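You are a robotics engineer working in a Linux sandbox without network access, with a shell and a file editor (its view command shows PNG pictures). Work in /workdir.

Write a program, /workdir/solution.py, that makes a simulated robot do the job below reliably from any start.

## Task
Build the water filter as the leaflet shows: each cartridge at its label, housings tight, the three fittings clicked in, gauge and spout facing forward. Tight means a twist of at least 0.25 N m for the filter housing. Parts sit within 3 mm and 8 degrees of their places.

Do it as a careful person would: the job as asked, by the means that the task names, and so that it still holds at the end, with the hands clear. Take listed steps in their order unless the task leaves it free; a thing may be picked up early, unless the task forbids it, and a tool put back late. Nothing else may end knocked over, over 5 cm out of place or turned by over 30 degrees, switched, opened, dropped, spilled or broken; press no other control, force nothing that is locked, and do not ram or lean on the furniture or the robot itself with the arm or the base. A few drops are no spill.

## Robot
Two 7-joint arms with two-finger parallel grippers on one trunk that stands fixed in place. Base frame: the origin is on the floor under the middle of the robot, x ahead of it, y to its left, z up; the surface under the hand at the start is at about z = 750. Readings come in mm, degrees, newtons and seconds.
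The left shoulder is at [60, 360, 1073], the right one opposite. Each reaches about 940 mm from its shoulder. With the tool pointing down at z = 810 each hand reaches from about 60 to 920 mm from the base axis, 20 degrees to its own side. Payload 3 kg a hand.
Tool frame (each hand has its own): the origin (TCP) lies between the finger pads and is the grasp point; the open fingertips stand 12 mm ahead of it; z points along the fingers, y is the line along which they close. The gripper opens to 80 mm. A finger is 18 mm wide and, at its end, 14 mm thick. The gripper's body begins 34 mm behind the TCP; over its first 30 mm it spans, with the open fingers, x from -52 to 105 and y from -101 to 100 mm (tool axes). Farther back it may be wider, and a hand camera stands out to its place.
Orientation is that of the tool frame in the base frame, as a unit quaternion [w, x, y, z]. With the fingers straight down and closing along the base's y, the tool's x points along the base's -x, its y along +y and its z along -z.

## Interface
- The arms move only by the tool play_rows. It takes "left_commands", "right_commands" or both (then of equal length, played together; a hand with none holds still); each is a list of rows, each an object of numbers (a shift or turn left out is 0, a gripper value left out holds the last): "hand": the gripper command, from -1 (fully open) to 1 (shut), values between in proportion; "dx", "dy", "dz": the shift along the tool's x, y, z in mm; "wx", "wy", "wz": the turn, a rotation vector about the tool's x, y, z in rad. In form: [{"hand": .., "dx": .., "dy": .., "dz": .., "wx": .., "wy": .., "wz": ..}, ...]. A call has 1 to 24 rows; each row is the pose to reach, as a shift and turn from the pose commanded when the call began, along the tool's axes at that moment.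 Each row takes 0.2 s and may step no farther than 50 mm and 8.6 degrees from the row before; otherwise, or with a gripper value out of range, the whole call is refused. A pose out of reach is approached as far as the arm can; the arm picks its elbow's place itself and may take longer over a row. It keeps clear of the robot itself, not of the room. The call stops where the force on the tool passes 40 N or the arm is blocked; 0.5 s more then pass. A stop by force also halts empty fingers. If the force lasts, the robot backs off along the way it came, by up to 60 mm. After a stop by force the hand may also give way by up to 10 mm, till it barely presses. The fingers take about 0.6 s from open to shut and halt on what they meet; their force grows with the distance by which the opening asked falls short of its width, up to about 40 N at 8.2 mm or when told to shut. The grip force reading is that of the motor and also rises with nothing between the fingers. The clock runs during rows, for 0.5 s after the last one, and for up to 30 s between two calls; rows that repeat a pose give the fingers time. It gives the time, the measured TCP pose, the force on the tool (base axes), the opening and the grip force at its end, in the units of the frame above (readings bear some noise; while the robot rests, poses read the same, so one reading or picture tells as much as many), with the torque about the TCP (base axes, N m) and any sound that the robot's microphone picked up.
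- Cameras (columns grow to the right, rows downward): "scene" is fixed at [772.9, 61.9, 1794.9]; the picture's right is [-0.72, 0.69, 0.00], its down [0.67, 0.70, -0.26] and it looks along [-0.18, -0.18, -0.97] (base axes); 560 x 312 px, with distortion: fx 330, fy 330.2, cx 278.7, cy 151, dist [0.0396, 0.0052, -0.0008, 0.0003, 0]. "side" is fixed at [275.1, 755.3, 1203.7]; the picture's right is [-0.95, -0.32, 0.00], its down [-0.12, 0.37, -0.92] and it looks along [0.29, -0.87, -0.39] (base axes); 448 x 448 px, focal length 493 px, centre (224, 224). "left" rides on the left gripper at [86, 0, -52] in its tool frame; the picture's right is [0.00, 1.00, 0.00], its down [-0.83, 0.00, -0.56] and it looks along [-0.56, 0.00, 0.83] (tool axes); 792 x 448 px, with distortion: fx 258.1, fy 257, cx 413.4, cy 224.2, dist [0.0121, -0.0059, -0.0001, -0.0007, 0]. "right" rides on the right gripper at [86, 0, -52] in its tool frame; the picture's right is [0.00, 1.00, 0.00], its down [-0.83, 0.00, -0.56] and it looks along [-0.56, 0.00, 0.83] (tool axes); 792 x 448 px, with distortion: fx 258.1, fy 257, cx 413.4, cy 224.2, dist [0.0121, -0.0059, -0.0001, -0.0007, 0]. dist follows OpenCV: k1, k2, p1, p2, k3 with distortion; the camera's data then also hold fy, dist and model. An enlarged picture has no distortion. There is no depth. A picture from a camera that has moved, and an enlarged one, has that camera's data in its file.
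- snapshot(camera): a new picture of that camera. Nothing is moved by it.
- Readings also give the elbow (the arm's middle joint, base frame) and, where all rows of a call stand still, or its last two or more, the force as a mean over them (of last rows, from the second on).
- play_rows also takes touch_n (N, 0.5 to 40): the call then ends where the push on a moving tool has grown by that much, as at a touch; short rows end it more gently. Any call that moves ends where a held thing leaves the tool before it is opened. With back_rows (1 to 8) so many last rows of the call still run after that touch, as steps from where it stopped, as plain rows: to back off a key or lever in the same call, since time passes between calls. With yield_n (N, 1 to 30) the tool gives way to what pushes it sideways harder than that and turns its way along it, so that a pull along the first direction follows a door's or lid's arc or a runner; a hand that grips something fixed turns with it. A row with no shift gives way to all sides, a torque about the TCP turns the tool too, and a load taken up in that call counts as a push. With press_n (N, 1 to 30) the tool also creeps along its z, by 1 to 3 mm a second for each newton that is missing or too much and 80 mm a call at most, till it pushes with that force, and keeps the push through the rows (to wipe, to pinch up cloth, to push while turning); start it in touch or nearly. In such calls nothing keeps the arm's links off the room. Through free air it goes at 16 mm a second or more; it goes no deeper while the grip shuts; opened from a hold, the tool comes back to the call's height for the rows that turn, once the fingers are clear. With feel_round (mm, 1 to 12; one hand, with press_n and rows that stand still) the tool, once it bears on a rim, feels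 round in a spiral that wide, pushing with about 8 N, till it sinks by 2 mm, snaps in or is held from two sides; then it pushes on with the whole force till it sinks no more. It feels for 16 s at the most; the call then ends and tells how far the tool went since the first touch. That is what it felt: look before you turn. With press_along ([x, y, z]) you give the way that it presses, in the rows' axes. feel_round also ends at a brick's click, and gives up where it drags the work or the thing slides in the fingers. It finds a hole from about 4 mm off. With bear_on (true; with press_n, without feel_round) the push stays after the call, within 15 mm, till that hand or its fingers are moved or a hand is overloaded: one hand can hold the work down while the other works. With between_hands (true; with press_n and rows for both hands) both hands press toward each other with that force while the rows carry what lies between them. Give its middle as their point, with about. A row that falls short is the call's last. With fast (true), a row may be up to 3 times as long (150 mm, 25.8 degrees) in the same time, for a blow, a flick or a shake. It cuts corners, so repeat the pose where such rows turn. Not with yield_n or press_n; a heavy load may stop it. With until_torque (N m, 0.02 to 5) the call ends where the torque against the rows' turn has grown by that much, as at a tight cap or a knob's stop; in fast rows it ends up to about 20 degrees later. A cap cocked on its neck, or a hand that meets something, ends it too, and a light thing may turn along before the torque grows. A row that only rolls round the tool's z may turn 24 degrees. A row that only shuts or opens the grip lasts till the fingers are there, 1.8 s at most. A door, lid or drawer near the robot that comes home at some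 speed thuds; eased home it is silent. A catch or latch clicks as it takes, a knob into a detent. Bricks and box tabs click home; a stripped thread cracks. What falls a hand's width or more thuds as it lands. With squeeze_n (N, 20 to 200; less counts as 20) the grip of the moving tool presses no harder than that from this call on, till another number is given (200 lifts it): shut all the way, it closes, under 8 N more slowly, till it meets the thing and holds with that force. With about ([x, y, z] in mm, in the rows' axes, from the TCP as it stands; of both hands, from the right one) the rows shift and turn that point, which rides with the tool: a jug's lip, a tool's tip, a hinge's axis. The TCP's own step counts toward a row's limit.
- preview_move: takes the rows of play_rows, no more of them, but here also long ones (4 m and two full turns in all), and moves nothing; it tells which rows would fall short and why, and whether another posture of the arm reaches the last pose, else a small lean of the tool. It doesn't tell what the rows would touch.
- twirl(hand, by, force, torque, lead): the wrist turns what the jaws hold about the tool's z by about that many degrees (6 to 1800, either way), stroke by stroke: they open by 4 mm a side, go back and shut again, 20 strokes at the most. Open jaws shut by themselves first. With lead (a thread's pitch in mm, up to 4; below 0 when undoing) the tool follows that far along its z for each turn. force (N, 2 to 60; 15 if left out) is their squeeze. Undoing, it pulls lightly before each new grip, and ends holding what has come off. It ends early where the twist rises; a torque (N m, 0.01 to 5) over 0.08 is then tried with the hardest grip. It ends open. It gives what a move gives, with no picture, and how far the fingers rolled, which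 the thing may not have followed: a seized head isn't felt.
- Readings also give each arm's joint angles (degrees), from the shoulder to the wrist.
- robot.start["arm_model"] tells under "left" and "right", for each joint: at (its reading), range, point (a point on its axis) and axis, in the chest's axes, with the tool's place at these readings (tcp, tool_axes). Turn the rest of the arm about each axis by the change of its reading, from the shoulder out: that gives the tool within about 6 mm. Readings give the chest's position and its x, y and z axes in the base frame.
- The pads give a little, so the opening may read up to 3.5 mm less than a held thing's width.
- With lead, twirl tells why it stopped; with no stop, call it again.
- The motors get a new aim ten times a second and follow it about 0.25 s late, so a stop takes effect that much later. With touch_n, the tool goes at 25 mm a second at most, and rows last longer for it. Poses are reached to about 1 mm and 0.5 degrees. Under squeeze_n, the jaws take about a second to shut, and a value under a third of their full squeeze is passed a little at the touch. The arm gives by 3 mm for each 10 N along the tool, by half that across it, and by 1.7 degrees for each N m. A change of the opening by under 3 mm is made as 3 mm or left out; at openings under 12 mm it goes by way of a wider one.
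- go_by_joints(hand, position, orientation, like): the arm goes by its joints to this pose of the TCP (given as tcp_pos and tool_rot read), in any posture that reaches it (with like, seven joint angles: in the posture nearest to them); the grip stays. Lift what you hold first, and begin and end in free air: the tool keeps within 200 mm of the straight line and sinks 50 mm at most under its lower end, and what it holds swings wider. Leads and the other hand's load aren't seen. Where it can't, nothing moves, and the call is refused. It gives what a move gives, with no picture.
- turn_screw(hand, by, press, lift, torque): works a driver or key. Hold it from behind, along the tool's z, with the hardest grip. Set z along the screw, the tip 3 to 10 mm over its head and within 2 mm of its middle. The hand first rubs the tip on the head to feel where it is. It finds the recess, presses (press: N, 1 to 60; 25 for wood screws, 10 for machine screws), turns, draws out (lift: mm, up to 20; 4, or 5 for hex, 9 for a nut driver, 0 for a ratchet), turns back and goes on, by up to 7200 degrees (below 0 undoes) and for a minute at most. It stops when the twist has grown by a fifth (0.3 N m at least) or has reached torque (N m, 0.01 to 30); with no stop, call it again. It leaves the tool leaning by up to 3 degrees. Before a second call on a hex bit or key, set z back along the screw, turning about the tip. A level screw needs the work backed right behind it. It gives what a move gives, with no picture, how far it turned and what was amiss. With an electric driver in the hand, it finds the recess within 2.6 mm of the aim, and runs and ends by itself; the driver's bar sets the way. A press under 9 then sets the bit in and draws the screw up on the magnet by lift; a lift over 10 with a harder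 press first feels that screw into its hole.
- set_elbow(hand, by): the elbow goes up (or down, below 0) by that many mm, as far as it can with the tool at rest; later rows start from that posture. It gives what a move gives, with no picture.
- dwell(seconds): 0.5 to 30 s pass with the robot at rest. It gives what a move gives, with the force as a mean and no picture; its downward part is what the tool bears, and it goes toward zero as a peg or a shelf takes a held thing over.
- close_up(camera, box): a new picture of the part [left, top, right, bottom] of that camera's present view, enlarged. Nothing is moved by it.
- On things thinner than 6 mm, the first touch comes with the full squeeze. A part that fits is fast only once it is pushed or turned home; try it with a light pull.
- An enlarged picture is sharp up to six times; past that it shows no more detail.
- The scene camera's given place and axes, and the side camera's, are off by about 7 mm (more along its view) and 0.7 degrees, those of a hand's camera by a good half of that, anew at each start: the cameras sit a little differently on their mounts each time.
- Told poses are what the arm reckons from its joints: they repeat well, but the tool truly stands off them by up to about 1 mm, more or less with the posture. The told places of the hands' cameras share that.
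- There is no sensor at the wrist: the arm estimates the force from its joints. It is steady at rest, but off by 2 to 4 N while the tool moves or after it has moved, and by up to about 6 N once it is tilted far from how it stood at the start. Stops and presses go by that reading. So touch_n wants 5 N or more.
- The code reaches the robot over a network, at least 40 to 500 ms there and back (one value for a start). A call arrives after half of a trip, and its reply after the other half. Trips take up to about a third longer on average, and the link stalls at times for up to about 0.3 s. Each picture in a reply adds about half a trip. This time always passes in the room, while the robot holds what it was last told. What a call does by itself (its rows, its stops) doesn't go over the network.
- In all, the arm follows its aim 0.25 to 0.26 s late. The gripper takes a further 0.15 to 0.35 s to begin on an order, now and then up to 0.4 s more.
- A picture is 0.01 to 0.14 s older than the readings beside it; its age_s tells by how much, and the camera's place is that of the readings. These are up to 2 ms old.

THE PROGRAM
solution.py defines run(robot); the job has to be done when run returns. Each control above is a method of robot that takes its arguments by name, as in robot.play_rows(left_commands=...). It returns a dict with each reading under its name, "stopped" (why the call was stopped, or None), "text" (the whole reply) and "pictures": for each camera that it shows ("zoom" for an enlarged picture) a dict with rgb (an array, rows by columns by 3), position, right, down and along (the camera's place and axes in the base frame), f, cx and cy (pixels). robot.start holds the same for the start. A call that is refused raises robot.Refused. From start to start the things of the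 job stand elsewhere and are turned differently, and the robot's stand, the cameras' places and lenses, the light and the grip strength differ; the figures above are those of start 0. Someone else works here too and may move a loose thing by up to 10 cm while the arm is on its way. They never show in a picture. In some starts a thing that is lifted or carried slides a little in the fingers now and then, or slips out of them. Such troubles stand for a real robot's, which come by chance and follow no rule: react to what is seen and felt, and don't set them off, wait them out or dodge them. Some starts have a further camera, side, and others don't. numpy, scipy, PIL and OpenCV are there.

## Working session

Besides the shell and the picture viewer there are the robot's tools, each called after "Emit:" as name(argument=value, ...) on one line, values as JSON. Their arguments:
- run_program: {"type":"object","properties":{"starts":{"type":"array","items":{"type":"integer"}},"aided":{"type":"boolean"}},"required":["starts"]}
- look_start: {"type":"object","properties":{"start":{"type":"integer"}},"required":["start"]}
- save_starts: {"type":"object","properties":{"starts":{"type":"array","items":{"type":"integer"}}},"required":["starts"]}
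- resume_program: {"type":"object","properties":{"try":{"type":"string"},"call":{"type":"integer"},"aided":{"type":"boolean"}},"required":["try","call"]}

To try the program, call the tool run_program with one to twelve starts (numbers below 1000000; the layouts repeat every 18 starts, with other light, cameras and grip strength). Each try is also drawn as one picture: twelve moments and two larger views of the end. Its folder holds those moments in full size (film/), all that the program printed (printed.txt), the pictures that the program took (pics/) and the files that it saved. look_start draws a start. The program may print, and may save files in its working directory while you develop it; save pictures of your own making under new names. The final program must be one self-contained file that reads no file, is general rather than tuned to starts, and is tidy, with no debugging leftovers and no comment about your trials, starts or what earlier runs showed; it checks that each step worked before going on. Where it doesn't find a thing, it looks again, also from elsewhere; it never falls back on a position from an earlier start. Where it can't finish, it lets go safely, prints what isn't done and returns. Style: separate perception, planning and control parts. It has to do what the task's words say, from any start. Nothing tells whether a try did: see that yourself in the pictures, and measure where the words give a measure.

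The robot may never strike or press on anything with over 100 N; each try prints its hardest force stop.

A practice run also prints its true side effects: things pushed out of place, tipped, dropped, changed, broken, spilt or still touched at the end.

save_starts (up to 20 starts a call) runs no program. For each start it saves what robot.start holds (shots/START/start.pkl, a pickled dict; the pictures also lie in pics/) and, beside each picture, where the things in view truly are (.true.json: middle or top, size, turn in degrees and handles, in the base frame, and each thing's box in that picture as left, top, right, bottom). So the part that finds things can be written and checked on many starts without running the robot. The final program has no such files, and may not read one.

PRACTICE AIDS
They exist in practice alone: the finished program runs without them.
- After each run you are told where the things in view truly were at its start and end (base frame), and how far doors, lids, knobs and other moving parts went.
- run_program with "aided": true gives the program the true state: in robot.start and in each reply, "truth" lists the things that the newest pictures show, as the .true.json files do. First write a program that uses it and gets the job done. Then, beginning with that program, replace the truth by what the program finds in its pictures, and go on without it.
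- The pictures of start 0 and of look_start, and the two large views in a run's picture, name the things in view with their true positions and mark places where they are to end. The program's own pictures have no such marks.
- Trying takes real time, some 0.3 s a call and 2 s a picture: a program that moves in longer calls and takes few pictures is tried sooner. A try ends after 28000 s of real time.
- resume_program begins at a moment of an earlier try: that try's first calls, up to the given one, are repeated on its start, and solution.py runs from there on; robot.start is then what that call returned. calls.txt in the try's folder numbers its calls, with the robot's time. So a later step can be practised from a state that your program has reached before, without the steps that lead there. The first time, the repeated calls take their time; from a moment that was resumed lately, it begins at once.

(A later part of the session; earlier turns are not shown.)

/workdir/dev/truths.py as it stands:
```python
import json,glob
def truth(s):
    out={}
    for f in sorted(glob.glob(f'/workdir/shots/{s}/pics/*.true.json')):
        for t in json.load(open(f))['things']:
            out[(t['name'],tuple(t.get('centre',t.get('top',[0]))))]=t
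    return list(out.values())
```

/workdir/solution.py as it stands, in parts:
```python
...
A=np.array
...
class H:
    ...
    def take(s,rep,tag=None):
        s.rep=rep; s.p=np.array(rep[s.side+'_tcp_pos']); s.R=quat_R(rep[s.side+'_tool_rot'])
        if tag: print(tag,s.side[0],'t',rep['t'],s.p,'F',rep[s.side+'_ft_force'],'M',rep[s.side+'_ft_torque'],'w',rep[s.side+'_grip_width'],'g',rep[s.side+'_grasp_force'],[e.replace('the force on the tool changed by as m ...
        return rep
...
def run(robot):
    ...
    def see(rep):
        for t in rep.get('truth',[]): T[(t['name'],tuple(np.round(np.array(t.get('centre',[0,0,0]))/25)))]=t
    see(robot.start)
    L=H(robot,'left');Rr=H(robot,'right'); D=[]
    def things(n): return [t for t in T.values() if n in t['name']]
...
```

Emit:
run_program(starts=[18,20,21,22,23,25,27,28,31,33], aided=true)

```text
start 18: the program crashed; ended at 3 s after 3 calls; force stops 0; side effects: none; picture: runs/013_start18/film.png
truly, at the start (base frame, mm): sealing ring middle [495.0, 50.0, 765.0], turned -90.0 degrees; sediment cartridge middle [777.0, 129.0, 791.0], turned -172.0 degrees; end cap middle [625.0, 260.0, 761.0], turned -90.0 degrees; sealing ring middle [495.0, -35.0, 765.0], turned -90.0 degrees; carbon cartridge middle [630.0, 180.0, 793.0], turned -90.0 degrees; end cap middle [545.0, 265.0, 761.0], turned -90.0 degrees; sealing ring middle [495.0, -120.0, 765.0], turned -90.0 degrees; mineral cartridge middle [710.0, 260.0, 793.0], turned -90.0 degrees; end cap middle [545.0, 180.0, 761.0], turned -90.0 degrees; filter housing middle [713.0, -259.0, 783.0], turned -133.0 degrees; filter housing middle [710.0, -372.0, 782.0], turned -90.0 degrees; filter housing middle [570.0, -325.0,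 783.0], turned 81.0 degrees; hose connector middle [462.0, 178.0, 763.0], turned -89.0 degrees; pressure gauge middle [480.0, 251.0, 763.0], turned 67.0 degrees; spout middle [492.0, -270.0, 815.0], turned -90.0 degrees; filter kit board middle [590.0, -35.0, 759.0], turned -90.0 degrees
truly, at the end (base frame, mm): sealing ring middle [495.0, 50.0, 765.0], turned -90.0 degrees; sediment cartridge middle [777.0, 129.0, 791.0], turned -172.0 degrees; end cap middle [625.0, 260.0, 761.0], turned -90.0 degrees; sealing ring middle [495.0, -35.0, 765.0], turned -90.0 degrees; carbon cartridge middle [630.0, 180.0, 793.0], turned -90.0 degrees; end cap middle [545.0, 265.0, 761.0], turned -90.0 degrees; sealing ring middle [495.0, -120.0, 765.0], turned -90.0 degrees; mineral cartridge middle [710.0, 260.0, 793.0], turned -90.0 degrees; end cap middle [545.0, 180.0, 761.0], turned -90.0 degrees; filter housing middle [713.0, -259.0, 783.0], turned -133.0 degrees; filter housing middle [710.0, -372.0, 782.0], turned -90.0 degrees; filter housing middle [570.0, -325.0, 783.0], turned 81.0 degrees; hose connector middle [462.0, 178.0, 763.0], turned -89.0 degrees; pressure gauge middle [480.0, 251.0, 763.0], turned 67.0 degrees; spout middle [492.0, -270.0, 815.0], turned -90.0 degrees; filter kit board middle [590.0, -35.0, 759.0], turned -90.0 degrees
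Traceback (most recent call last):
  File "solution.py", line 84, in run
    L.go(b+off,DOWN); pic(L,'survey')
                      ~~~^^^^^^^^^^^^
  File "solution.py", line 57, in pic
    h.take(rep); see(rep)
    ~~~~~~^^^^^
  File "solution.py", line 16, in take
    s.rep=rep; s.p=np.array(rep[s.side+'_tcp_pos']); s.R=quat_R(rep[s.side+'_tool_rot'])
                            ~~~^^^^^^^^^^^^^^^^^^^
KeyError: 'left_tcp_pos'

start 20: the program crashed; ended at 0 s after 0 calls; force stops 0; side effects: none; picture: runs/013_start20/film.png
truly, at the start (base frame, mm): sealing ring middle [595.0, 50.0, 765.0], turned -90.0 degrees; sediment cartridge middle [871.0, 126.0, 791.0], turned 124.0 degrees; end cap middle [725.0, 260.0, 761.0], turned -90.0 degrees; sealing ring middle [595.0, -35.0, 765.0], turned -90.0 degrees; carbon cartridge middle [730.0, 180.0, 793.0], turned -90.0 degrees; end cap middle [645.0, 265.0, 761.0], turned -90.0 degrees; sealing ring middle [595.0, -120.0, 765.0], turned -90.0 degrees; mineral cartridge middle [810.0, 260.0, 793.0], turned -90.0 degrees; end cap middle [645.0, 180.0, 761.0], turned -90.0 degrees; filter housing middle [800.0, -250.0, 802.0], turned -90.0 degrees; filter housing middle [794.0, -356.0, 783.0], turned -169.0 degrees; filter housing middle [681.0, -310.0, 783.0], turned -145.0 degrees; hose connector middle [554.0, 262.0, 763.0], turned -34.0 degrees; pressure gauge middle [565.0, 220.0, 787.0], turned -90.0 degrees; spout middle [592.0, -270.0, 815.0], turned -90.0 degrees; filter base middle [741.0, -35.0, 783.0], turned -90.0 degrees
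truly, at the end (base frame, mm): sealing ring middle [595.0, 50.0, 765.0], turned -90.0 degrees; sediment cartridge middle [871.0, 126.0, 791.0], turned 124.0 degrees; end cap middle [725.0, 260.0, 761.0], turned -90.0 degrees; sealing ring middle [595.0, -35.0, 765.0], turned -90.0 degrees; carbon cartridge middle [730.0, 180.0, 793.0], turned -90.0 degrees; end cap middle [645.0, 265.0, 761.0], turned -90.0 degrees; sealing ring middle [595.0, -120.0, 765.0], turned -90.0 degrees; mineral cartridge middle [810.0, 260.0, 793.0], turned -90.0 degrees; end cap middle [645.0, 180.0, 761.0], turned -90.0 degrees; filter housing middle [800.0, -250.0, 802.0], turned -90.0 degrees; filter housing middle [794.0, -356.0, 783.0], turned -169.0 degrees; filter housing middle [681.0, -310.0, 783.0], turned -145.0 degrees; hose connector middle [554.0, 262.0, 763.0], turned -34.0 degrees; pressure gauge middle [565.0, 220.0, 787.0], turned -90.0 degrees; spout middle [592.0, -270.0, 815.0], turned -90.0 degrees; filter base middle [741.0, -35.0, 783.0], turned -90.0 degrees
Traceback (most recent call last):
  File "solution.py", line 60, in run
    b=A(things('board')[0]['centre']); b[2]=0
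        ~~~~~~~~~~~~~~~^^^
IndexError: list index out of range

start 21: the program crashed; ended at 0 s after 0 calls; force stops 0; side effects: none; picture: runs/013_start21/film.png
truly, at the start (base frame, mm): sealing ring middle [495.0, 150.0, 765.0], turned -90.0 degrees; sediment cartridge middle [750.0, 221.0, 793.0], turned 136.0 degrees; end cap middle [632.0, 370.0, 761.0], turned 87.0 degrees; sealing ring middle [495.0, 65.0, 765.0], turned -90.0 degrees; carbon cartridge middle [630.0, 280.0, 793.0], turned -90.0 degrees; end cap middle [560.0, 354.0, 761.0], turned -30.0 degrees; sealing ring middle [495.0, -20.0, 765.0], turned -90.0 degrees; mineral cartridge middle [710.0, 360.0, 793.0], turned -90.0 degrees; end cap middle [544.0, 220.0, 761.0], turned -170.0 degrees; filter housing middle [700.0, -150.0, 802.0], turned -90.0 degrees; filter housing middle [730.0, -232.0, 783.0], turned -87.0 degrees; filter housing middle [584.0, -190.0, 783.0], turned 21.0 degrees; hose connector middle [568.0, 292.0, 763.0], turned 11.0 degrees; pressure gauge middle [465.0, 320.0, 787.0], turned -90.0 degrees; spout middle [492.0, -170.0, 815.0], turned -90.0 degrees; leaflet middle [870.0, -175.0, 883.0], turned -90.0 degrees
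truly, at the end (base frame, mm): sealing ring middle [495.0, 150.0, 765.0], turned -90.0 degrees; sediment cartridge middle [750.0, 221.0, 793.0], turned 136.0 degrees; end cap middle [632.0, 370.0, 761.0], turned 87.0 degrees; sealing ring middle [495.0, 65.0, 765.0], turned -90.0 degrees; carbon cartridge middle [630.0, 280.0, 793.0], turned -90.0 degrees; end cap middle [560.0, 354.0, 761.0], turned -30.0 degrees; sealing ring middle [495.0, -20.0, 765.0], turned -90.0 degrees; mineral cartridge middle [710.0, 360.0, 793.0], turned -90.0 degrees; end cap middle [544.0, 220.0, 761.0], turned -170.0 degrees; filter housing middle [700.0, -150.0, 802.0], turned -90.0 degrees; filter housing middle [730.0, -232.0, 783.0], turned -87.0 degrees; filter housing middle [584.0, -190.0, 783.0], turned 21.0 degrees; hose connector middle [568.0, 292.0, 763.0], turned 11.0 degrees; pressure gauge middle [465.0, 320.0, 787.0], turned -90.0 degrees; spout middle [492.0, -170.0, 815.0], turned -90.0 degrees; leaflet middle [870.0, -175.0, 883.0], turned -90.0 degrees
Traceback (most recent call last):
  File "solution.py", line 60, in run
    b=A(things('board')[0]['centre']); b[2]=0
        ~~~~~~~~~~~~~~~^^^
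IndexError: list index out of range

start 22: the program crashed; ended at 4 s after 3 calls; force stops 0; side effects: none; picture: runs/013_start22/film.png
truly, at the start (base frame, mm): sealing ring middle [645.0, 100.0, 765.0], turned -90.0 degrees; sediment cartridge middle [922.0, 216.0, 791.0], turned 156.0 degrees; end cap middle [775.0, 310.0, 761.0], turned -90.0 degrees; sealing ring middle [645.0, 15.0, 765.0], turned -90.0 degrees; carbon cartridge middle [780.0, 230.0, 793.0], turned -90.0 degrees; end cap middle [695.0, 315.0, 761.0], turned -90.0 degrees; sealing ring middle [645.0, -70.0, 765.0], turned -90.0 degrees; mineral cartridge middle [860.0, 310.0, 793.0], turned -90.0 degrees; end cap middle [695.0, 230.0, 761.0], turned -90.0 degrees; filter housing middle [850.0, -200.0, 802.0], turned -90.0 degrees; filter housing middle [854.0, -271.0, 783.0], turned -27.0 degrees; filter housing middle [770.0, -242.0, 802.0], turned -90.0 degrees; hose connector middle [613.0, 217.0, 763.0], turned 82.0 degrees; pressure gauge middle [634.0, 322.0, 763.0], turned 78.0 degrees; spout middle [642.0, -220.0, 815.0], turned -90.0 degrees; filter kit board middle [740.0, 15.0, 759.0], turned -90.0 degrees
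truly, at the end (base frame, mm): sealing ring middle [645.0, 100.0, 765.0], turned -90.0 degrees; sediment cartridge middle [922.0, 216.0, 791.0], turned 156.0 degrees; end cap middle [775.0, 310.0, 761.0], turned -90.0 degrees; sealing ring middle [645.0, 15.0, 765.0], turned -90.0 degrees; carbon cartridge middle [780.0, 230.0, 793.0], turned -90.0 degrees; end cap middle [695.0, 315.0, 761.0], turned -90.0 degrees; sealing ring middle [645.0, -70.0, 765.0], turned -90.0 degrees; mineral cartridge middle [860.0, 310.0, 793.0], turned -90.0 degrees; end cap middle [695.0, 230.0, 761.0], turned -90.0 degrees; filter housing middle [850.0, -200.0, 802.0], turned -90.0 degrees; filter housing middle [854.0, -271.0, 783.0], turned -27.0 degrees; filter housing middle [770.0, -242.0, 802.0], turned -90.0 degrees; hose connector middle [613.0, 217.0, 763.0], turned 82.0 degrees; pressure gauge middle [634.0, 322.0, 763.0], turned 78.0 degrees; spout middle [642.0, -220.0, 815.0], turned -90.0 degrees; filter kit board middle [740.0, 15.0, 759.0], turned -90.0 degrees
Traceback (most recent call last):
  File "solution.py", line 84, in run
    L.go(b+off,DOWN); pic(L,'survey')
                      ~~~^^^^^^^^^^^^
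  File "solution.py", line 57, in pic
    h.take(rep); see(rep)
    ~~~~~~^^^^^
  File "solution.py", line 16, in take
    s.rep=rep; s.p=np.array(rep[s.side+'_tcp_pos']); s.R=quat_R(rep[s.side+'_tool_rot'])
                            ~~~^^^^^^^^^^^^^^^^^^^
KeyError: 'left_tcp_pos'

start 23: the program crashed; ended at 5 s after 3 calls; force stops 0; side effects: none; picture: runs/013_start23/film.png
truly, at the start (base frame, mm): sealing ring middle [595.0, 50.0, 765.0], turned -90.0 degrees; sediment cartridge middle [840.0, 144.0, 793.0], turned 147.0 degrees; end cap middle [725.0, 260.0, 761.0], turned -90.0 degrees; sealing ring middle [595.0, -35.0, 765.0], turned -90.0 degrees; carbon cartridge middle [730.0, 180.0, 793.0], turned -90.0 degrees; end cap middle [645.0, 265.0, 761.0], turned -90.0 degrees; sealing ring middle [595.0, -120.0, 765.0], turned -90.0 degrees; mineral cartridge middle [810.0, 260.0, 793.0], turned -90.0 degrees; end cap middle [609.0, 134.0, 761.0], turned -140.0 degrees; filter housing middle [817.0, -258.0, 783.0], turned -65.0 degrees; filter housing middle [800.0, -335.0, 802.0], turned -90.0 degrees; filter housing middle [702.0, -316.0, 783.0], turned 41.0 degrees; hose connector middle [597.0, 203.0, 763.0], turned -80.0 degrees; pressure gauge middle [558.0, 255.0, 763.0], turned -102.0 degrees; spout middle [592.0, -270.0, 815.0], turned -90.0 degrees; filter kit board middle [690.0, -35.0, 759.0], turned -90.0 degrees
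truly, at the end (base frame, mm): sealing ring middle [595.0, 50.0, 765.0], turned -90.0 degrees; sediment cartridge middle [840.0, 144.0, 793.0], turned 147.0 degrees; end cap middle [725.0, 260.0, 761.0], turned -90.0 degrees; sealing ring middle [595.0, -35.0, 765.0], turned -90.0 degrees; carbon cartridge middle [730.0, 180.0, 793.0], turned -90.0 degrees; end cap middle [645.0, 265.0, 761.0], turned -90.0 degrees; sealing ring middle [595.0, -120.0, 765.0], turned -90.0 degrees; mineral cartridge middle [810.0, 260.0, 793.0], turned -90.0 degrees; end cap middle [609.0, 134.0, 761.0], turned -140.0 degrees; filter housing middle [817.0, -258.0, 783.0], turned -65.0 degrees; filter housing middle [800.0, -335.0, 802.0], turned -90.0 degrees; filter housing middle [702.0, -316.0, 783.0], turned 41.0 degrees; hose connector middle [597.0, 203.0, 763.0], turned -80.0 degrees; pressure gauge middle [558.0, 255.0, 763.0], turned -102.0 degrees; spout middle [592.0, -270.0, 815.0], turned -90.0 degrees; filter kit board middle [690.0, -35.0, 759.0], turned -90.0 degrees
Traceback (most recent call last):
  File "solution.py", line 84, in run
    L.go(b+off,DOWN); pic(L,'survey')
                      ~~~^^^^^^^^^^^^
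  File "solution.py", line 57, in pic
    h.take(rep); see(rep)
    ~~~~~~^^^^^
  File "solution.py", line 16, in take
    s.rep=rep; s.p=np.array(rep[s.side+'_tcp_pos']); s.R=quat_R(rep[s.side+'_tool_rot'])
                            ~~~^^^^^^^^^^^^^^^^^^^
KeyError: 'left_tcp_pos'

start 25: the program crashed; ended at 0 s after 0 calls; force stops 0; side effects: none; picture: runs/013_start25/film.png
truly, at the start (base frame, mm): sealing ring middle [495.0, 100.0, 765.0], turned -90.0 degrees; sediment cartridge middle [860.0, 197.0, 788.0], turned -163.0 degrees; end cap middle [641.0, 283.0, 761.0], turned -58.0 degrees; sealing ring middle [495.0, 15.0, 765.0], turned -90.0 degrees; carbon cartridge middle [613.0, 213.0, 793.0], turned 92.0 degrees; end cap middle [545.0, 315.0, 761.0], turned -90.0 degrees; sealing ring middle [495.0, -70.0, 765.0], turned -90.0 degrees; mineral cartridge middle [710.0, 310.0, 793.0], turned -90.0 degrees; end cap middle [535.0, 244.0, 761.0], turned 43.0 degrees; filter housing middle [700.0, -200.0, 802.0], turned -90.0 degrees; filter housing middle [700.0, -285.0, 802.0], turned -90.0 degrees; filter housing middle [600.0, -269.0, 783.0], turned -47.0 degrees; hose connector middle [494.0, 154.0, 763.0], turned -106.0 degrees; pressure gauge middle [429.0, 290.0, 763.0], turned 14.0 degrees; spout middle [492.0, -220.0, 815.0], turned -90.0 degrees; filter base middle [642.0, 15.0, 783.0], turned -90.0 degrees
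truly, at the end (base frame, mm): sealing ring middle [495.0, 100.0, 765.0], turned -90.0 degrees; sediment cartridge middle [860.0, 197.0, 788.0], turned -163.0 degrees; end cap middle [641.0, 283.0, 761.0], turned -58.0 degrees; sealing ring middle [495.0, 15.0, 765.0], turned -90.0 degrees; carbon cartridge middle [613.0, 213.0, 793.0], turned 92.0 degrees; end cap middle [545.0, 315.0, 761.0], turned -90.0 degrees; sealing ring middle [495.0, -70.0, 765.0], turned -90.0 degrees; mineral cartridge middle [710.0, 310.0, 793.0], turned -90.0 degrees; end cap middle [535.0, 244.0, 761.0], turned 43.0 degrees; filter housing middle [700.0, -200.0, 802.0], turned -90.0 degrees; filter housing middle [700.0, -285.0, 802.0], turned -90.0 degrees; filter housing middle [600.0, -269.0, 783.0], turned -47.0 degrees; hose connector middle [494.0, 154.0, 763.0], turned -106.0 degrees; pressure gauge middle [429.0, 290.0, 763.0], turned 14.0 degrees; spout middle [492.0, -220.0, 815.0], turned -90.0 degrees; filter base middle [642.0, 15.0, 783.0], turned -90.0 degrees
Traceback (most recent call last):
  File "solution.py", line 60, in run
    b=A(things('board')[0]['centre']); b[2]=0
        ~~~~~~~~~~~~~~~^^^
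IndexError: list index out of range

start 27: the program crashed; ended at 3 s after 3 calls; force stops 0; side effects: none; picture: runs/013_start27/film.png
truly, at the start (base frame, mm): sealing ring middle [545.0, 100.0, 765.0], turned -90.0 degrees; sediment cartridge middle [822.0, 248.0, 791.0], turned 177.0 degrees; end cap middle [566.0, 219.0, 761.0], turned 128.0 degrees; sealing ring middle [545.0, 15.0, 765.0], turned -90.0 degrees; carbon cartridge middle [680.0, 230.0, 793.0], turned -90.0 degrees; end cap middle [595.0, 315.0, 761.0], turned -90.0 degrees; sealing ring middle [545.0, -70.0, 765.0], turned -90.0 degrees; mineral cartridge middle [760.0, 310.0, 793.0], turned -90.0 degrees; end cap middle [489.0, 201.0, 761.0], turned -154.0 degrees; filter housing middle [750.0, -200.0, 802.0], turned -90.0 degrees; filter housing middle [750.0, -285.0, 802.0], turned -90.0 degrees; filter housing middle [670.0, -242.0, 802.0], turned -90.0 degrees; hose connector middle [548.0, -148.0, 763.0], turned 34.0 degrees; pressure gauge middle [480.0, 266.0, 763.0], turned 28.0 degrees; spout middle [542.0, -220.0, 815.0], turned -90.0 degrees; filter kit board middle [640.0, 15.0, 759.0], turned -90.0 degrees
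truly, at the end (base frame, mm): sealing ring middle [545.0, 100.0, 765.0], turned -90.0 degrees; sediment cartridge middle [822.0, 248.0, 791.0], turned 177.0 degrees; end cap middle [566.0, 219.0, 761.0], turned 128.0 degrees; sealing ring middle [545.0, 15.0, 765.0], turned -90.0 degrees; carbon cartridge middle [680.0, 230.0, 793.0], turned -90.0 degrees; end cap middle [595.0, 315.0, 761.0], turned -90.0 degrees; sealing ring middle [545.0, -70.0, 765.0], turned -90.0 degrees; mineral cartridge middle [760.0, 310.0, 793.0], turned -90.0 degrees; end cap middle [489.0, 201.0, 761.0], turned -154.0 degrees; filter housing middle [750.0, -200.0, 802.0], turned -90.0 degrees; filter housing middle [750.0, -285.0, 802.0], turned -90.0 degrees; filter housing middle [670.0, -242.0, 802.0], turned -90.0 degrees; hose connector middle [548.0, -148.0, 763.0], turned 34.0 degrees; pressure gauge middle [480.0, 266.0, 763.0], turned 28.0 degrees; spout middle [542.0, -220.0, 815.0], turned -90.0 degrees; filter kit board middle [640.0, 15.0, 759.0], turned -90.0 degrees
Traceback (most recent call last):
  File "solution.py", line 84, in run
    L.go(b+off,DOWN); pic(L,'survey')
                      ~~~^^^^^^^^^^^^
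  File "solution.py", line 57, in pic
    h.take(rep); see(rep)
    ~~~~~~^^^^^
  File "solution.py", line 16, in take
    s.rep=rep; s.p=np.array(rep[s.side+'_tcp_pos']); s.R=quat_R(rep[s.side+'_tool_rot'])
                            ~~~^^^^^^^^^^^^^^^^^^^
KeyError: 'left_tcp_pos'

start 28: the program crashed; ended at 5 s after 3 calls; force stops 0; side effects: none; picture: runs/013_start28/film.png
truly, at the start (base frame, mm): sealing ring middle [595.0, 50.0, 765.0], turned -90.0 degrees; sediment cartridge middle [872.0, 114.0, 791.0], turned -90.0 degrees; end cap middle [759.0, 264.0, 761.0], turned 24.0 degrees; sealing ring middle [595.0, -35.0, 765.0], turned -90.0 degrees; carbon cartridge middle [720.0, 198.0, 793.0], turned -2.0 degrees; end cap middle [639.0, 246.0, 761.0], turned 13.0 degrees; sealing ring middle [595.0, -120.0, 765.0], turned -90.0 degrees; mineral cartridge middle [826.0, 263.0, 793.0], turned 172.0 degrees; end cap middle [536.0, 183.0, 761.0], turned -1.0 degrees; filter housing middle [800.0, -250.0, 802.0], turned -90.0 degrees; filter housing middle [800.0, -335.0, 802.0], turned -90.0 degrees; filter housing middle [713.0, -308.0, 783.0], turned -133.0 degrees; hose connector middle [544.0, -10.0, 763.0], turned -49.0 degrees; pressure gauge middle [559.0, 257.0, 763.0], turned -141.0 degrees; spout middle [592.0, -270.0, 815.0], turned -90.0 degrees; filter kit board middle [690.0, -35.0, 759.0], turned -90.0 degrees
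truly, at the end (base frame, mm): sealing ring middle [595.0, 50.0, 765.0], turned -90.0 degrees; sediment cartridge middle [872.0, 114.0, 791.0], turned -90.0 degrees; end cap middle [759.0, 264.0, 761.0], turned 24.0 degrees; sealing ring middle [595.0, -35.0, 765.0], turned -90.0 degrees; carbon cartridge middle [720.0, 198.0, 793.0], turned -2.0 degrees; end cap middle [639.0, 246.0, 761.0], turned 13.0 degrees; sealing ring middle [595.0, -120.0, 765.0], turned -90.0 degrees; mineral cartridge middle [826.0, 263.0, 793.0], turned 172.0 degrees; end cap middle [536.0, 183.0, 761.0], turned -1.0 degrees; filter housing middle [800.0, -250.0, 802.0], turned -90.0 degrees; filter housing middle [800.0, -335.0, 802.0], turned -90.0 degrees; filter housing middle [713.0, -308.0, 783.0], turned -133.0 degrees; hose connector middle [544.0, -10.0, 763.0], turned -49.0 degrees; pressure gauge middle [559.0, 257.0, 763.0], turned -141.0 degrees; spout middle [592.0, -270.0, 815.0], turned -90.0 degrees; filter kit board middle [690.0, -35.0, 759.0], turned -90.0 degrees
Traceback (most recent call last):
  File "solution.py", line 84, in run
    L.go(b+off,DOWN); pic(L,'survey')
                      ~~~^^^^^^^^^^^^
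  File "solution.py", line 57, in pic
    h.take(rep); see(rep)
    ~~~~~~^^^^^
  File "solution.py", line 16, in take
    s.rep=rep; s.p=np.array(rep[s.side+'_tcp_pos']); s.R=quat_R(rep[s.side+'_tool_rot'])
                            ~~~^^^^^^^^^^^^^^^^^^^
KeyError: 'left_tcp_pos'

start 31: the program crashed; ended at 0 s after 0 calls; force stops 0; side effects: none; picture: runs/013_start31/film.png
truly, at the start (base frame, mm): sealing ring middle [495.0, 150.0, 765.0], turned -90.0 degrees; sediment cartridge middle [770.0, 275.0, 792.0], turned -78.0 degrees; end cap middle [604.0, 362.0, 761.0], turned 0.0 degrees; sealing ring middle [495.0, 65.0, 765.0], turned -90.0 degrees; carbon cartridge middle [598.0, 274.0, 793.0], turned -113.0 degrees; end cap middle [545.0, 365.0, 761.0], turned -90.0 degrees; sealing ring middle [495.0, -20.0, 765.0], turned -90.0 degrees; mineral cartridge middle [727.0, 368.0, 793.0], turned -66.0 degrees; end cap middle [528.0, 296.0, 761.0], turned 5.0 degrees; filter housing middle [700.0, -150.0, 802.0], turned -90.0 degrees; filter housing middle [715.0, -218.0, 783.0], turned -179.0 degrees; filter housing middle [620.0, -192.0, 802.0], turned -90.0 degrees; hose connector middle [436.0, 219.0, 763.0], turned -45.0 degrees; pressure gauge middle [465.0, 320.0, 787.0], turned -90.0 degrees; spout middle [492.0, -170.0, 815.0], turned -90.0 degrees; leaflet middle [870.0, -175.0, 883.0], turned -90.0 degrees
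truly, at the end (base frame, mm): sealing ring middle [495.0, 150.0, 765.0], turned -90.0 degrees; sediment cartridge middle [770.0, 275.0, 792.0], turned -78.0 degrees; end cap middle [604.0, 362.0, 761.0], turned 0.0 degrees; sealing ring middle [495.0, 65.0, 765.0], turned -90.0 degrees; carbon cartridge middle [598.0, 274.0, 793.0], turned -113.0 degrees; end cap middle [545.0, 365.0, 761.0], turned -90.0 degrees; sealing ring middle [495.0, -20.0, 765.0], turned -90.0 degrees; mineral cartridge middle [727.0, 368.0, 793.0], turned -66.0 degrees; end cap middle [528.0, 296.0, 761.0], turned 5.0 degrees; filter housing middle [700.0, -150.0, 802.0], turned -90.0 degrees; filter housing middle [715.0, -218.0, 783.0], turned -179.0 degrees; filter housing middle [620.0, -192.0, 802.0], turned -90.0 degrees; hose connector middle [436.0, 219.0, 763.0], turned -45.0 degrees; pressure gauge middle [465.0, 320.0, 787.0], turned -90.0 degrees; spout middle [492.0, -170.0, 815.0], turned -90.0 degrees; leaflet middle [870.0, -175.0, 883.0], turned -90.0 degrees
Traceback (most recent call last):
  File "solution.py", line 60, in run
    b=A(things('board')[0]['centre']); b[2]=0
        ~~~~~~~~~~~~~~~^^^
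IndexError: list index out of range

start 33: the program crashed; ended at 0 s after 0 calls; force stops 0; side effects: none; picture: runs/013_start33/film.png
truly, at the start (base frame, mm): sealing ring middle [495.0, 50.0, 765.0], turned -90.0 degrees; sediment cartridge middle [779.0, 230.0, 790.0], turned -123.0 degrees; end cap middle [625.0, 260.0, 761.0], turned -90.0 degrees; sealing ring middle [495.0, -35.0, 765.0], turned -90.0 degrees; carbon cartridge middle [630.0, 180.0, 793.0], turned -90.0 degrees; end cap middle [545.0, 265.0, 761.0], turned -90.0 degrees; sealing ring middle [495.0, -120.0, 765.0], turned -90.0 degrees; mineral cartridge middle [692.0, 264.0, 793.0], turned -72.0 degrees; end cap middle [474.0, 188.0, 761.0], turned -2.0 degrees; filter housing middle [723.0, -266.0, 783.0], turned -163.0 degrees; filter housing middle [699.0, -366.0, 783.0], turned 180.0 degrees; filter housing middle [620.0, -292.0, 802.0], turned -90.0 degrees; hose connector middle [443.0, -158.0, 763.0], turned 30.0 degrees; pressure gauge middle [465.0, 264.0, 763.0], turned 16.0 degrees; spout middle [492.0, -270.0, 815.0], turned -90.0 degrees; red hot water paddle middle [954.0, 150.0, 950.0], turned to -0.0 degrees (shut 0.0, open 20.0)
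truly, at the end (base frame, mm): sealing ring middle [495.0, 50.0, 765.0], turned -90.0 degrees; sediment cartridge middle [779.0, 230.0, 790.0], turned -123.0 degrees; end cap middle [625.0, 260.0, 761.0], turned -90.0 degrees; sealing ring middle [495.0, -35.0, 765.0], turned -90.0 degrees; carbon cartridge middle [630.0, 180.0, 793.0], turned -90.0 degrees; end cap middle [545.0, 265.0, 761.0], turned -90.0 degrees; sealing ring middle [495.0, -120.0, 765.0], turned -90.0 degrees; mineral cartridge middle [692.0, 264.0, 793.0], turned -72.0 degrees; end cap middle [474.0, 188.0, 761.0], turned -2.0 degrees; filter housing middle [723.0, -266.0, 783.0], turned -163.0 degrees; filter housing middle [699.0, -366.0, 783.0], turned 180.0 degrees; filter housing middle [620.0, -292.0, 802.0], turned -90.0 degrees; hose connector middle [443.0, -158.0, 763.0], turned 30.0 degrees; pressure gauge middle [465.0, 264.0, 763.0], turned 16.0 degrees; spout middle [492.0, -270.0, 815.0], turned -90.0 degrees; red hot water paddle middle [954.0, 150.0, 950.0], turned to -0.0 degrees (shut 0.0, open 20.0)
truly, parts that move: red hot water paddle turns from 0 (shut) to 20 (open) degrees: -0 at the start, -0 to -0 on the way, -0 at the end
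Traceback (most recent call last):
  File "solution.py", line 60, in run
    b=A(things('board')[0]['centre']); b[2]=0
        ~~~~~~~~~~~~~~~^^^
IndexError: list index out of range
```

```bash
ls /workdir/runs
```

```text
002_start0
003_start0
004_start2
005_start1
006_start1
007_start3
008_start1
009_start1
010_start1
011_start1
012_start13
012_start3
013_start18
013_start20
013_start21
013_start22
013_start23
013_start25
013_start27
013_start28
013_start31
013_start33
```

```bash
cd /workdir && rm -rf runs/013_* && python - <<'E'
s=open('solution.py').read()
s=s.replace("h.take(rep); see(rep)\n        p=","see(rep)\n        p=")
s=s.replace("b=A(things('board')[0]['centre']); b[2]=0","b=np.mean([t['centre'] for t in things('ring')],0)+[95,0,0]; b[2]=0")
s=s.replace("for t in rep.get('truth',[]): T[(t['name'],tuple(np.round(np.array(t.get('centre',[0,0,0]))/25)))]=t",
"""for t in rep.get('truth',[]):
            if 'centre' in t and not any(u['name']==t['name'] and math.dist(u['centre'],t['centre'])<15 for u in T.values()): T[len(T)]=t""")
open('solution.py','w').write(s)
E
```

```text
(no output)
```

Emit:
run_program(starts=[22], aided=true)

```text
start 22: the program crashed; ended at 4 s after 3 calls; force stops 0; side effects: none; picture: runs/014_start22/film.png
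truly, at the start (base frame, mm): sealing ring middle [645.0, 100.0, 765.0], turned -90.0 degrees; sediment cartridge middle [922.0, 216.0, 791.0], turned 156.0 degrees; end cap middle [775.0, 310.0, 761.0], turned -90.0 degrees; sealing ring middle [645.0, 15.0, 765.0], turned -90.0 degrees; carbon cartridge middle [780.0, 230.0, 793.0], turned -90.0 degrees; end cap middle [695.0, 315.0, 761.0], turned -90.0 degrees; sealing ring middle [645.0, -70.0, 765.0], turned -90.0 degrees; mineral cartridge middle [860.0, 310.0, 793.0], turned -90.0 degrees; end cap middle [695.0, 230.0, 761.0], turned -90.0 degrees; filter housing middle [850.0, -200.0, 802.0], turned -90.0 degrees; filter housing middle [854.0, -271.0, 783.0], turned -27.0 degrees; filter housing middle [770.0, -242.0, 802.0], turned -90.0 degrees; hose connector middle [613.0, 217.0, 763.0], turned 82.0 degrees; pressure gauge middle [634.0, 322.0, 763.0], turned 78.0 degrees; spout middle [642.0, -220.0, 815.0], turned -90.0 degrees; filter kit board middle [740.0, 15.0, 759.0], turned -90.0 degrees
truly, at the end (base frame, mm): sealing ring middle [645.0, 100.0, 765.0], turned -90.0 degrees; sediment cartridge middle [922.0, 216.0, 791.0], turned 156.0 degrees; end cap middle [775.0, 310.0, 761.0], turned -90.0 degrees; sealing ring middle [645.0, 15.0, 765.0], turned -90.0 degrees; carbon cartridge middle [780.0, 230.0, 793.0], turned -90.0 degrees; end cap middle [695.0, 315.0, 761.0], turned -90.0 degrees; sealing ring middle [645.0, -70.0, 765.0], turned -90.0 degrees; mineral cartridge middle [860.0, 310.0, 793.0], turned -90.0 degrees; end cap middle [695.0, 230.0, 761.0], turned -90.0 degrees; filter housing middle [850.0, -200.0, 802.0], turned -90.0 degrees; filter housing middle [854.0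, -271.0, 783.0], turned -27.0 degrees; filter housing middle [770.0, -242.0, 802.0], turned -90.0 degrees; hose connector middle [613.0, 217.0, 763.0], turned 82.0 degrees; pressure gauge middle [634.0, 322.0, 763.0], turned 78.0 degrees; spout middle [642.0, -220.0, 815.0], turned -90.0 degrees; filter kit board middle [740.0, 15.0, 759.0], turned -90.0 degrees
Traceback (most recent call last):
  File "solution.py", line 85, in run
    L.go(b+off,DOWN); pic(L,'survey')
                      ~~~^^^^^^^^^^^^
  File "solution.py", line 60, in pic
    D.append(dict(side=h.side,tag=tag,p=h.p,R=h.R,pic=p,target=target,q=rep[h.side+'_joint angles']))
                                                                        ~~~^^^^^^^^^^^^^^^^^^^^^^^^
KeyError: 'left_joint angles'
```

```bash
ls /workdir/runs/*22
```

```text
calls.txt
film
film.png
pics
printed.txt
solution.py
```

```bash
cd /workdir && rm -rf runs/014_* && sed -i "s/q=rep\[h.side+'_joint angles'\]/q=h.rep[h.side+'_joint angles']/" solution.py && cat > dev/dry.py <<'E'
import sys,pickle,numpy as np,runpy,os
sys.path.insert(0,'/workdir/dev')
from truths import truth
from scipy.spatial.transform import Rotation as Rot
class Dry:
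    class Refused(Exception): pass
    def __init__(s,n):
        s.start=pickle.load(open(f'/workdir/shots/{n}/start.pkl','rb')); s.start['truth']=truth(n); s.st=dict(s.start); s.n=0
    def play_rows(s,**k):
        for side in('left','right'):
            if side+'_commands' in k:
                r=k[side+'_commands'][-1]; q=s.st[side+'_tool_rot']; R=Rot.from_quat([*q[1:],q[0]])
                s.st[side+'_tcp_pos']=list(np.array(s.st[side+'_tcp_pos'])+R.apply([r.get(a,0) for a in('dx','dy','dz')]))
                q=(R*Rot.from_rotvec([r.get(a,0) for a in('wx','wy','wz')])).as_quat(); s.st[side+'_tool_rot']=[q[3],*q[:3]]
        return dict(s.st,text='')
    def snapshot(s,camera): return dict(pictures={camera:s.start['pictures'][camera]},text='',stopped=None)
    def close_up(s,camera,box): return dict(pictures={'zoom':s.start['pictures'][camera]},text='',stopped=None)
os.chdir('/tmp'); runpy.run_path('/workdir/solution.py')['run'](Dry(int(sys.argv[1])))
E
python dev/dry.py 4
```

```text
29 0.0
```

Emit:
run_program(starts=[22], aided=true)

```text
start 22: the program ran to its end; ended at 94 s after 90 calls; force stops 0; side effects: none; picture: runs/015_start22/film.png
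truly, at the start (base frame, mm): sealing ring middle [645.0, 100.0, 765.0], turned -90.0 degrees; sediment cartridge middle [922.0, 216.0, 791.0], turned 156.0 degrees; end cap middle [775.0, 310.0, 761.0], turned -90.0 degrees; sealing ring middle [645.0, 15.0, 765.0], turned -90.0 degrees; carbon cartridge middle [780.0, 230.0, 793.0], turned -90.0 degrees; end cap middle [695.0, 315.0, 761.0], turned -90.0 degrees; sealing ring middle [645.0, -70.0, 765.0], turned -90.0 degrees; mineral cartridge middle [860.0, 310.0, 793.0], turned -90.0 degrees; end cap middle [695.0, 230.0, 761.0], turned -90.0 degrees; filter housing middle [850.0, -200.0, 802.0], turned -90.0 degrees; filter housing middle [854.0, -271.0, 783.0], turned -27.0 degrees; filter housing middle [770.0, -242.0, 802.0], turned -90.0 degrees; hose connector middle [613.0, 217.0, 763.0], turned 82.0 degrees; pressure gauge middle [634.0, 322.0, 763.0], turned 78.0 degrees; spout middle [642.0, -220.0, 815.0], turned -90.0 degrees; filter kit board middle [740.0, 15.0, 759.0], turned -90.0 degrees
truly, at the end (base frame, mm): sealing ring middle [645.0, 100.0, 765.0], turned -90.0 degrees; sediment cartridge middle [922.0, 216.0, 791.0], turned 156.0 degrees; end cap middle [775.0, 310.0, 761.0], turned -90.0 degrees; sealing ring middle [645.0, 15.0, 765.0], turned -90.0 degrees; carbon cartridge middle [780.0, 230.0, 793.0], turned -90.0 degrees; end cap middle [695.0, 315.0, 761.0], turned -90.0 degrees; sealing ring middle [645.0, -70.0, 765.0], turned -90.0 degrees; mineral cartridge middle [860.0, 310.0, 793.0], turned -90.0 degrees; end cap middle [695.0, 230.0, 761.0], turned -90.0 degrees; filter housing middle [876.0, -188.0, 802.0], turned -91.0 degrees; filter housing middle [854.0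, -271.0, 783.0], turned -27.0 degrees; filter housing middle [770.0, -242.0, 802.0], turned -90.0 degrees; hose connector middle [613.0, 217.0, 763.0], turned 82.0 degrees; pressure gauge middle [634.0, 322.0, 763.0], turned 78.0 degrees; spout middle [642.0, -220.0, 815.0], turned -90.0 degrees; filter kit board middle [740.0, 15.0, 759.0], turned -90.0 degrees
truly, parts that move: red hot water paddle turns from 0 (shut) to 20 (open) degrees: -0 at the start, -0 to -0 on the way, -0 at the end
29 93.9
```

```bash
ls /workdir/runs/*22
```

```text
calls.txt
data.pkl
film
film.png
pics
printed.txt
solution.py
```

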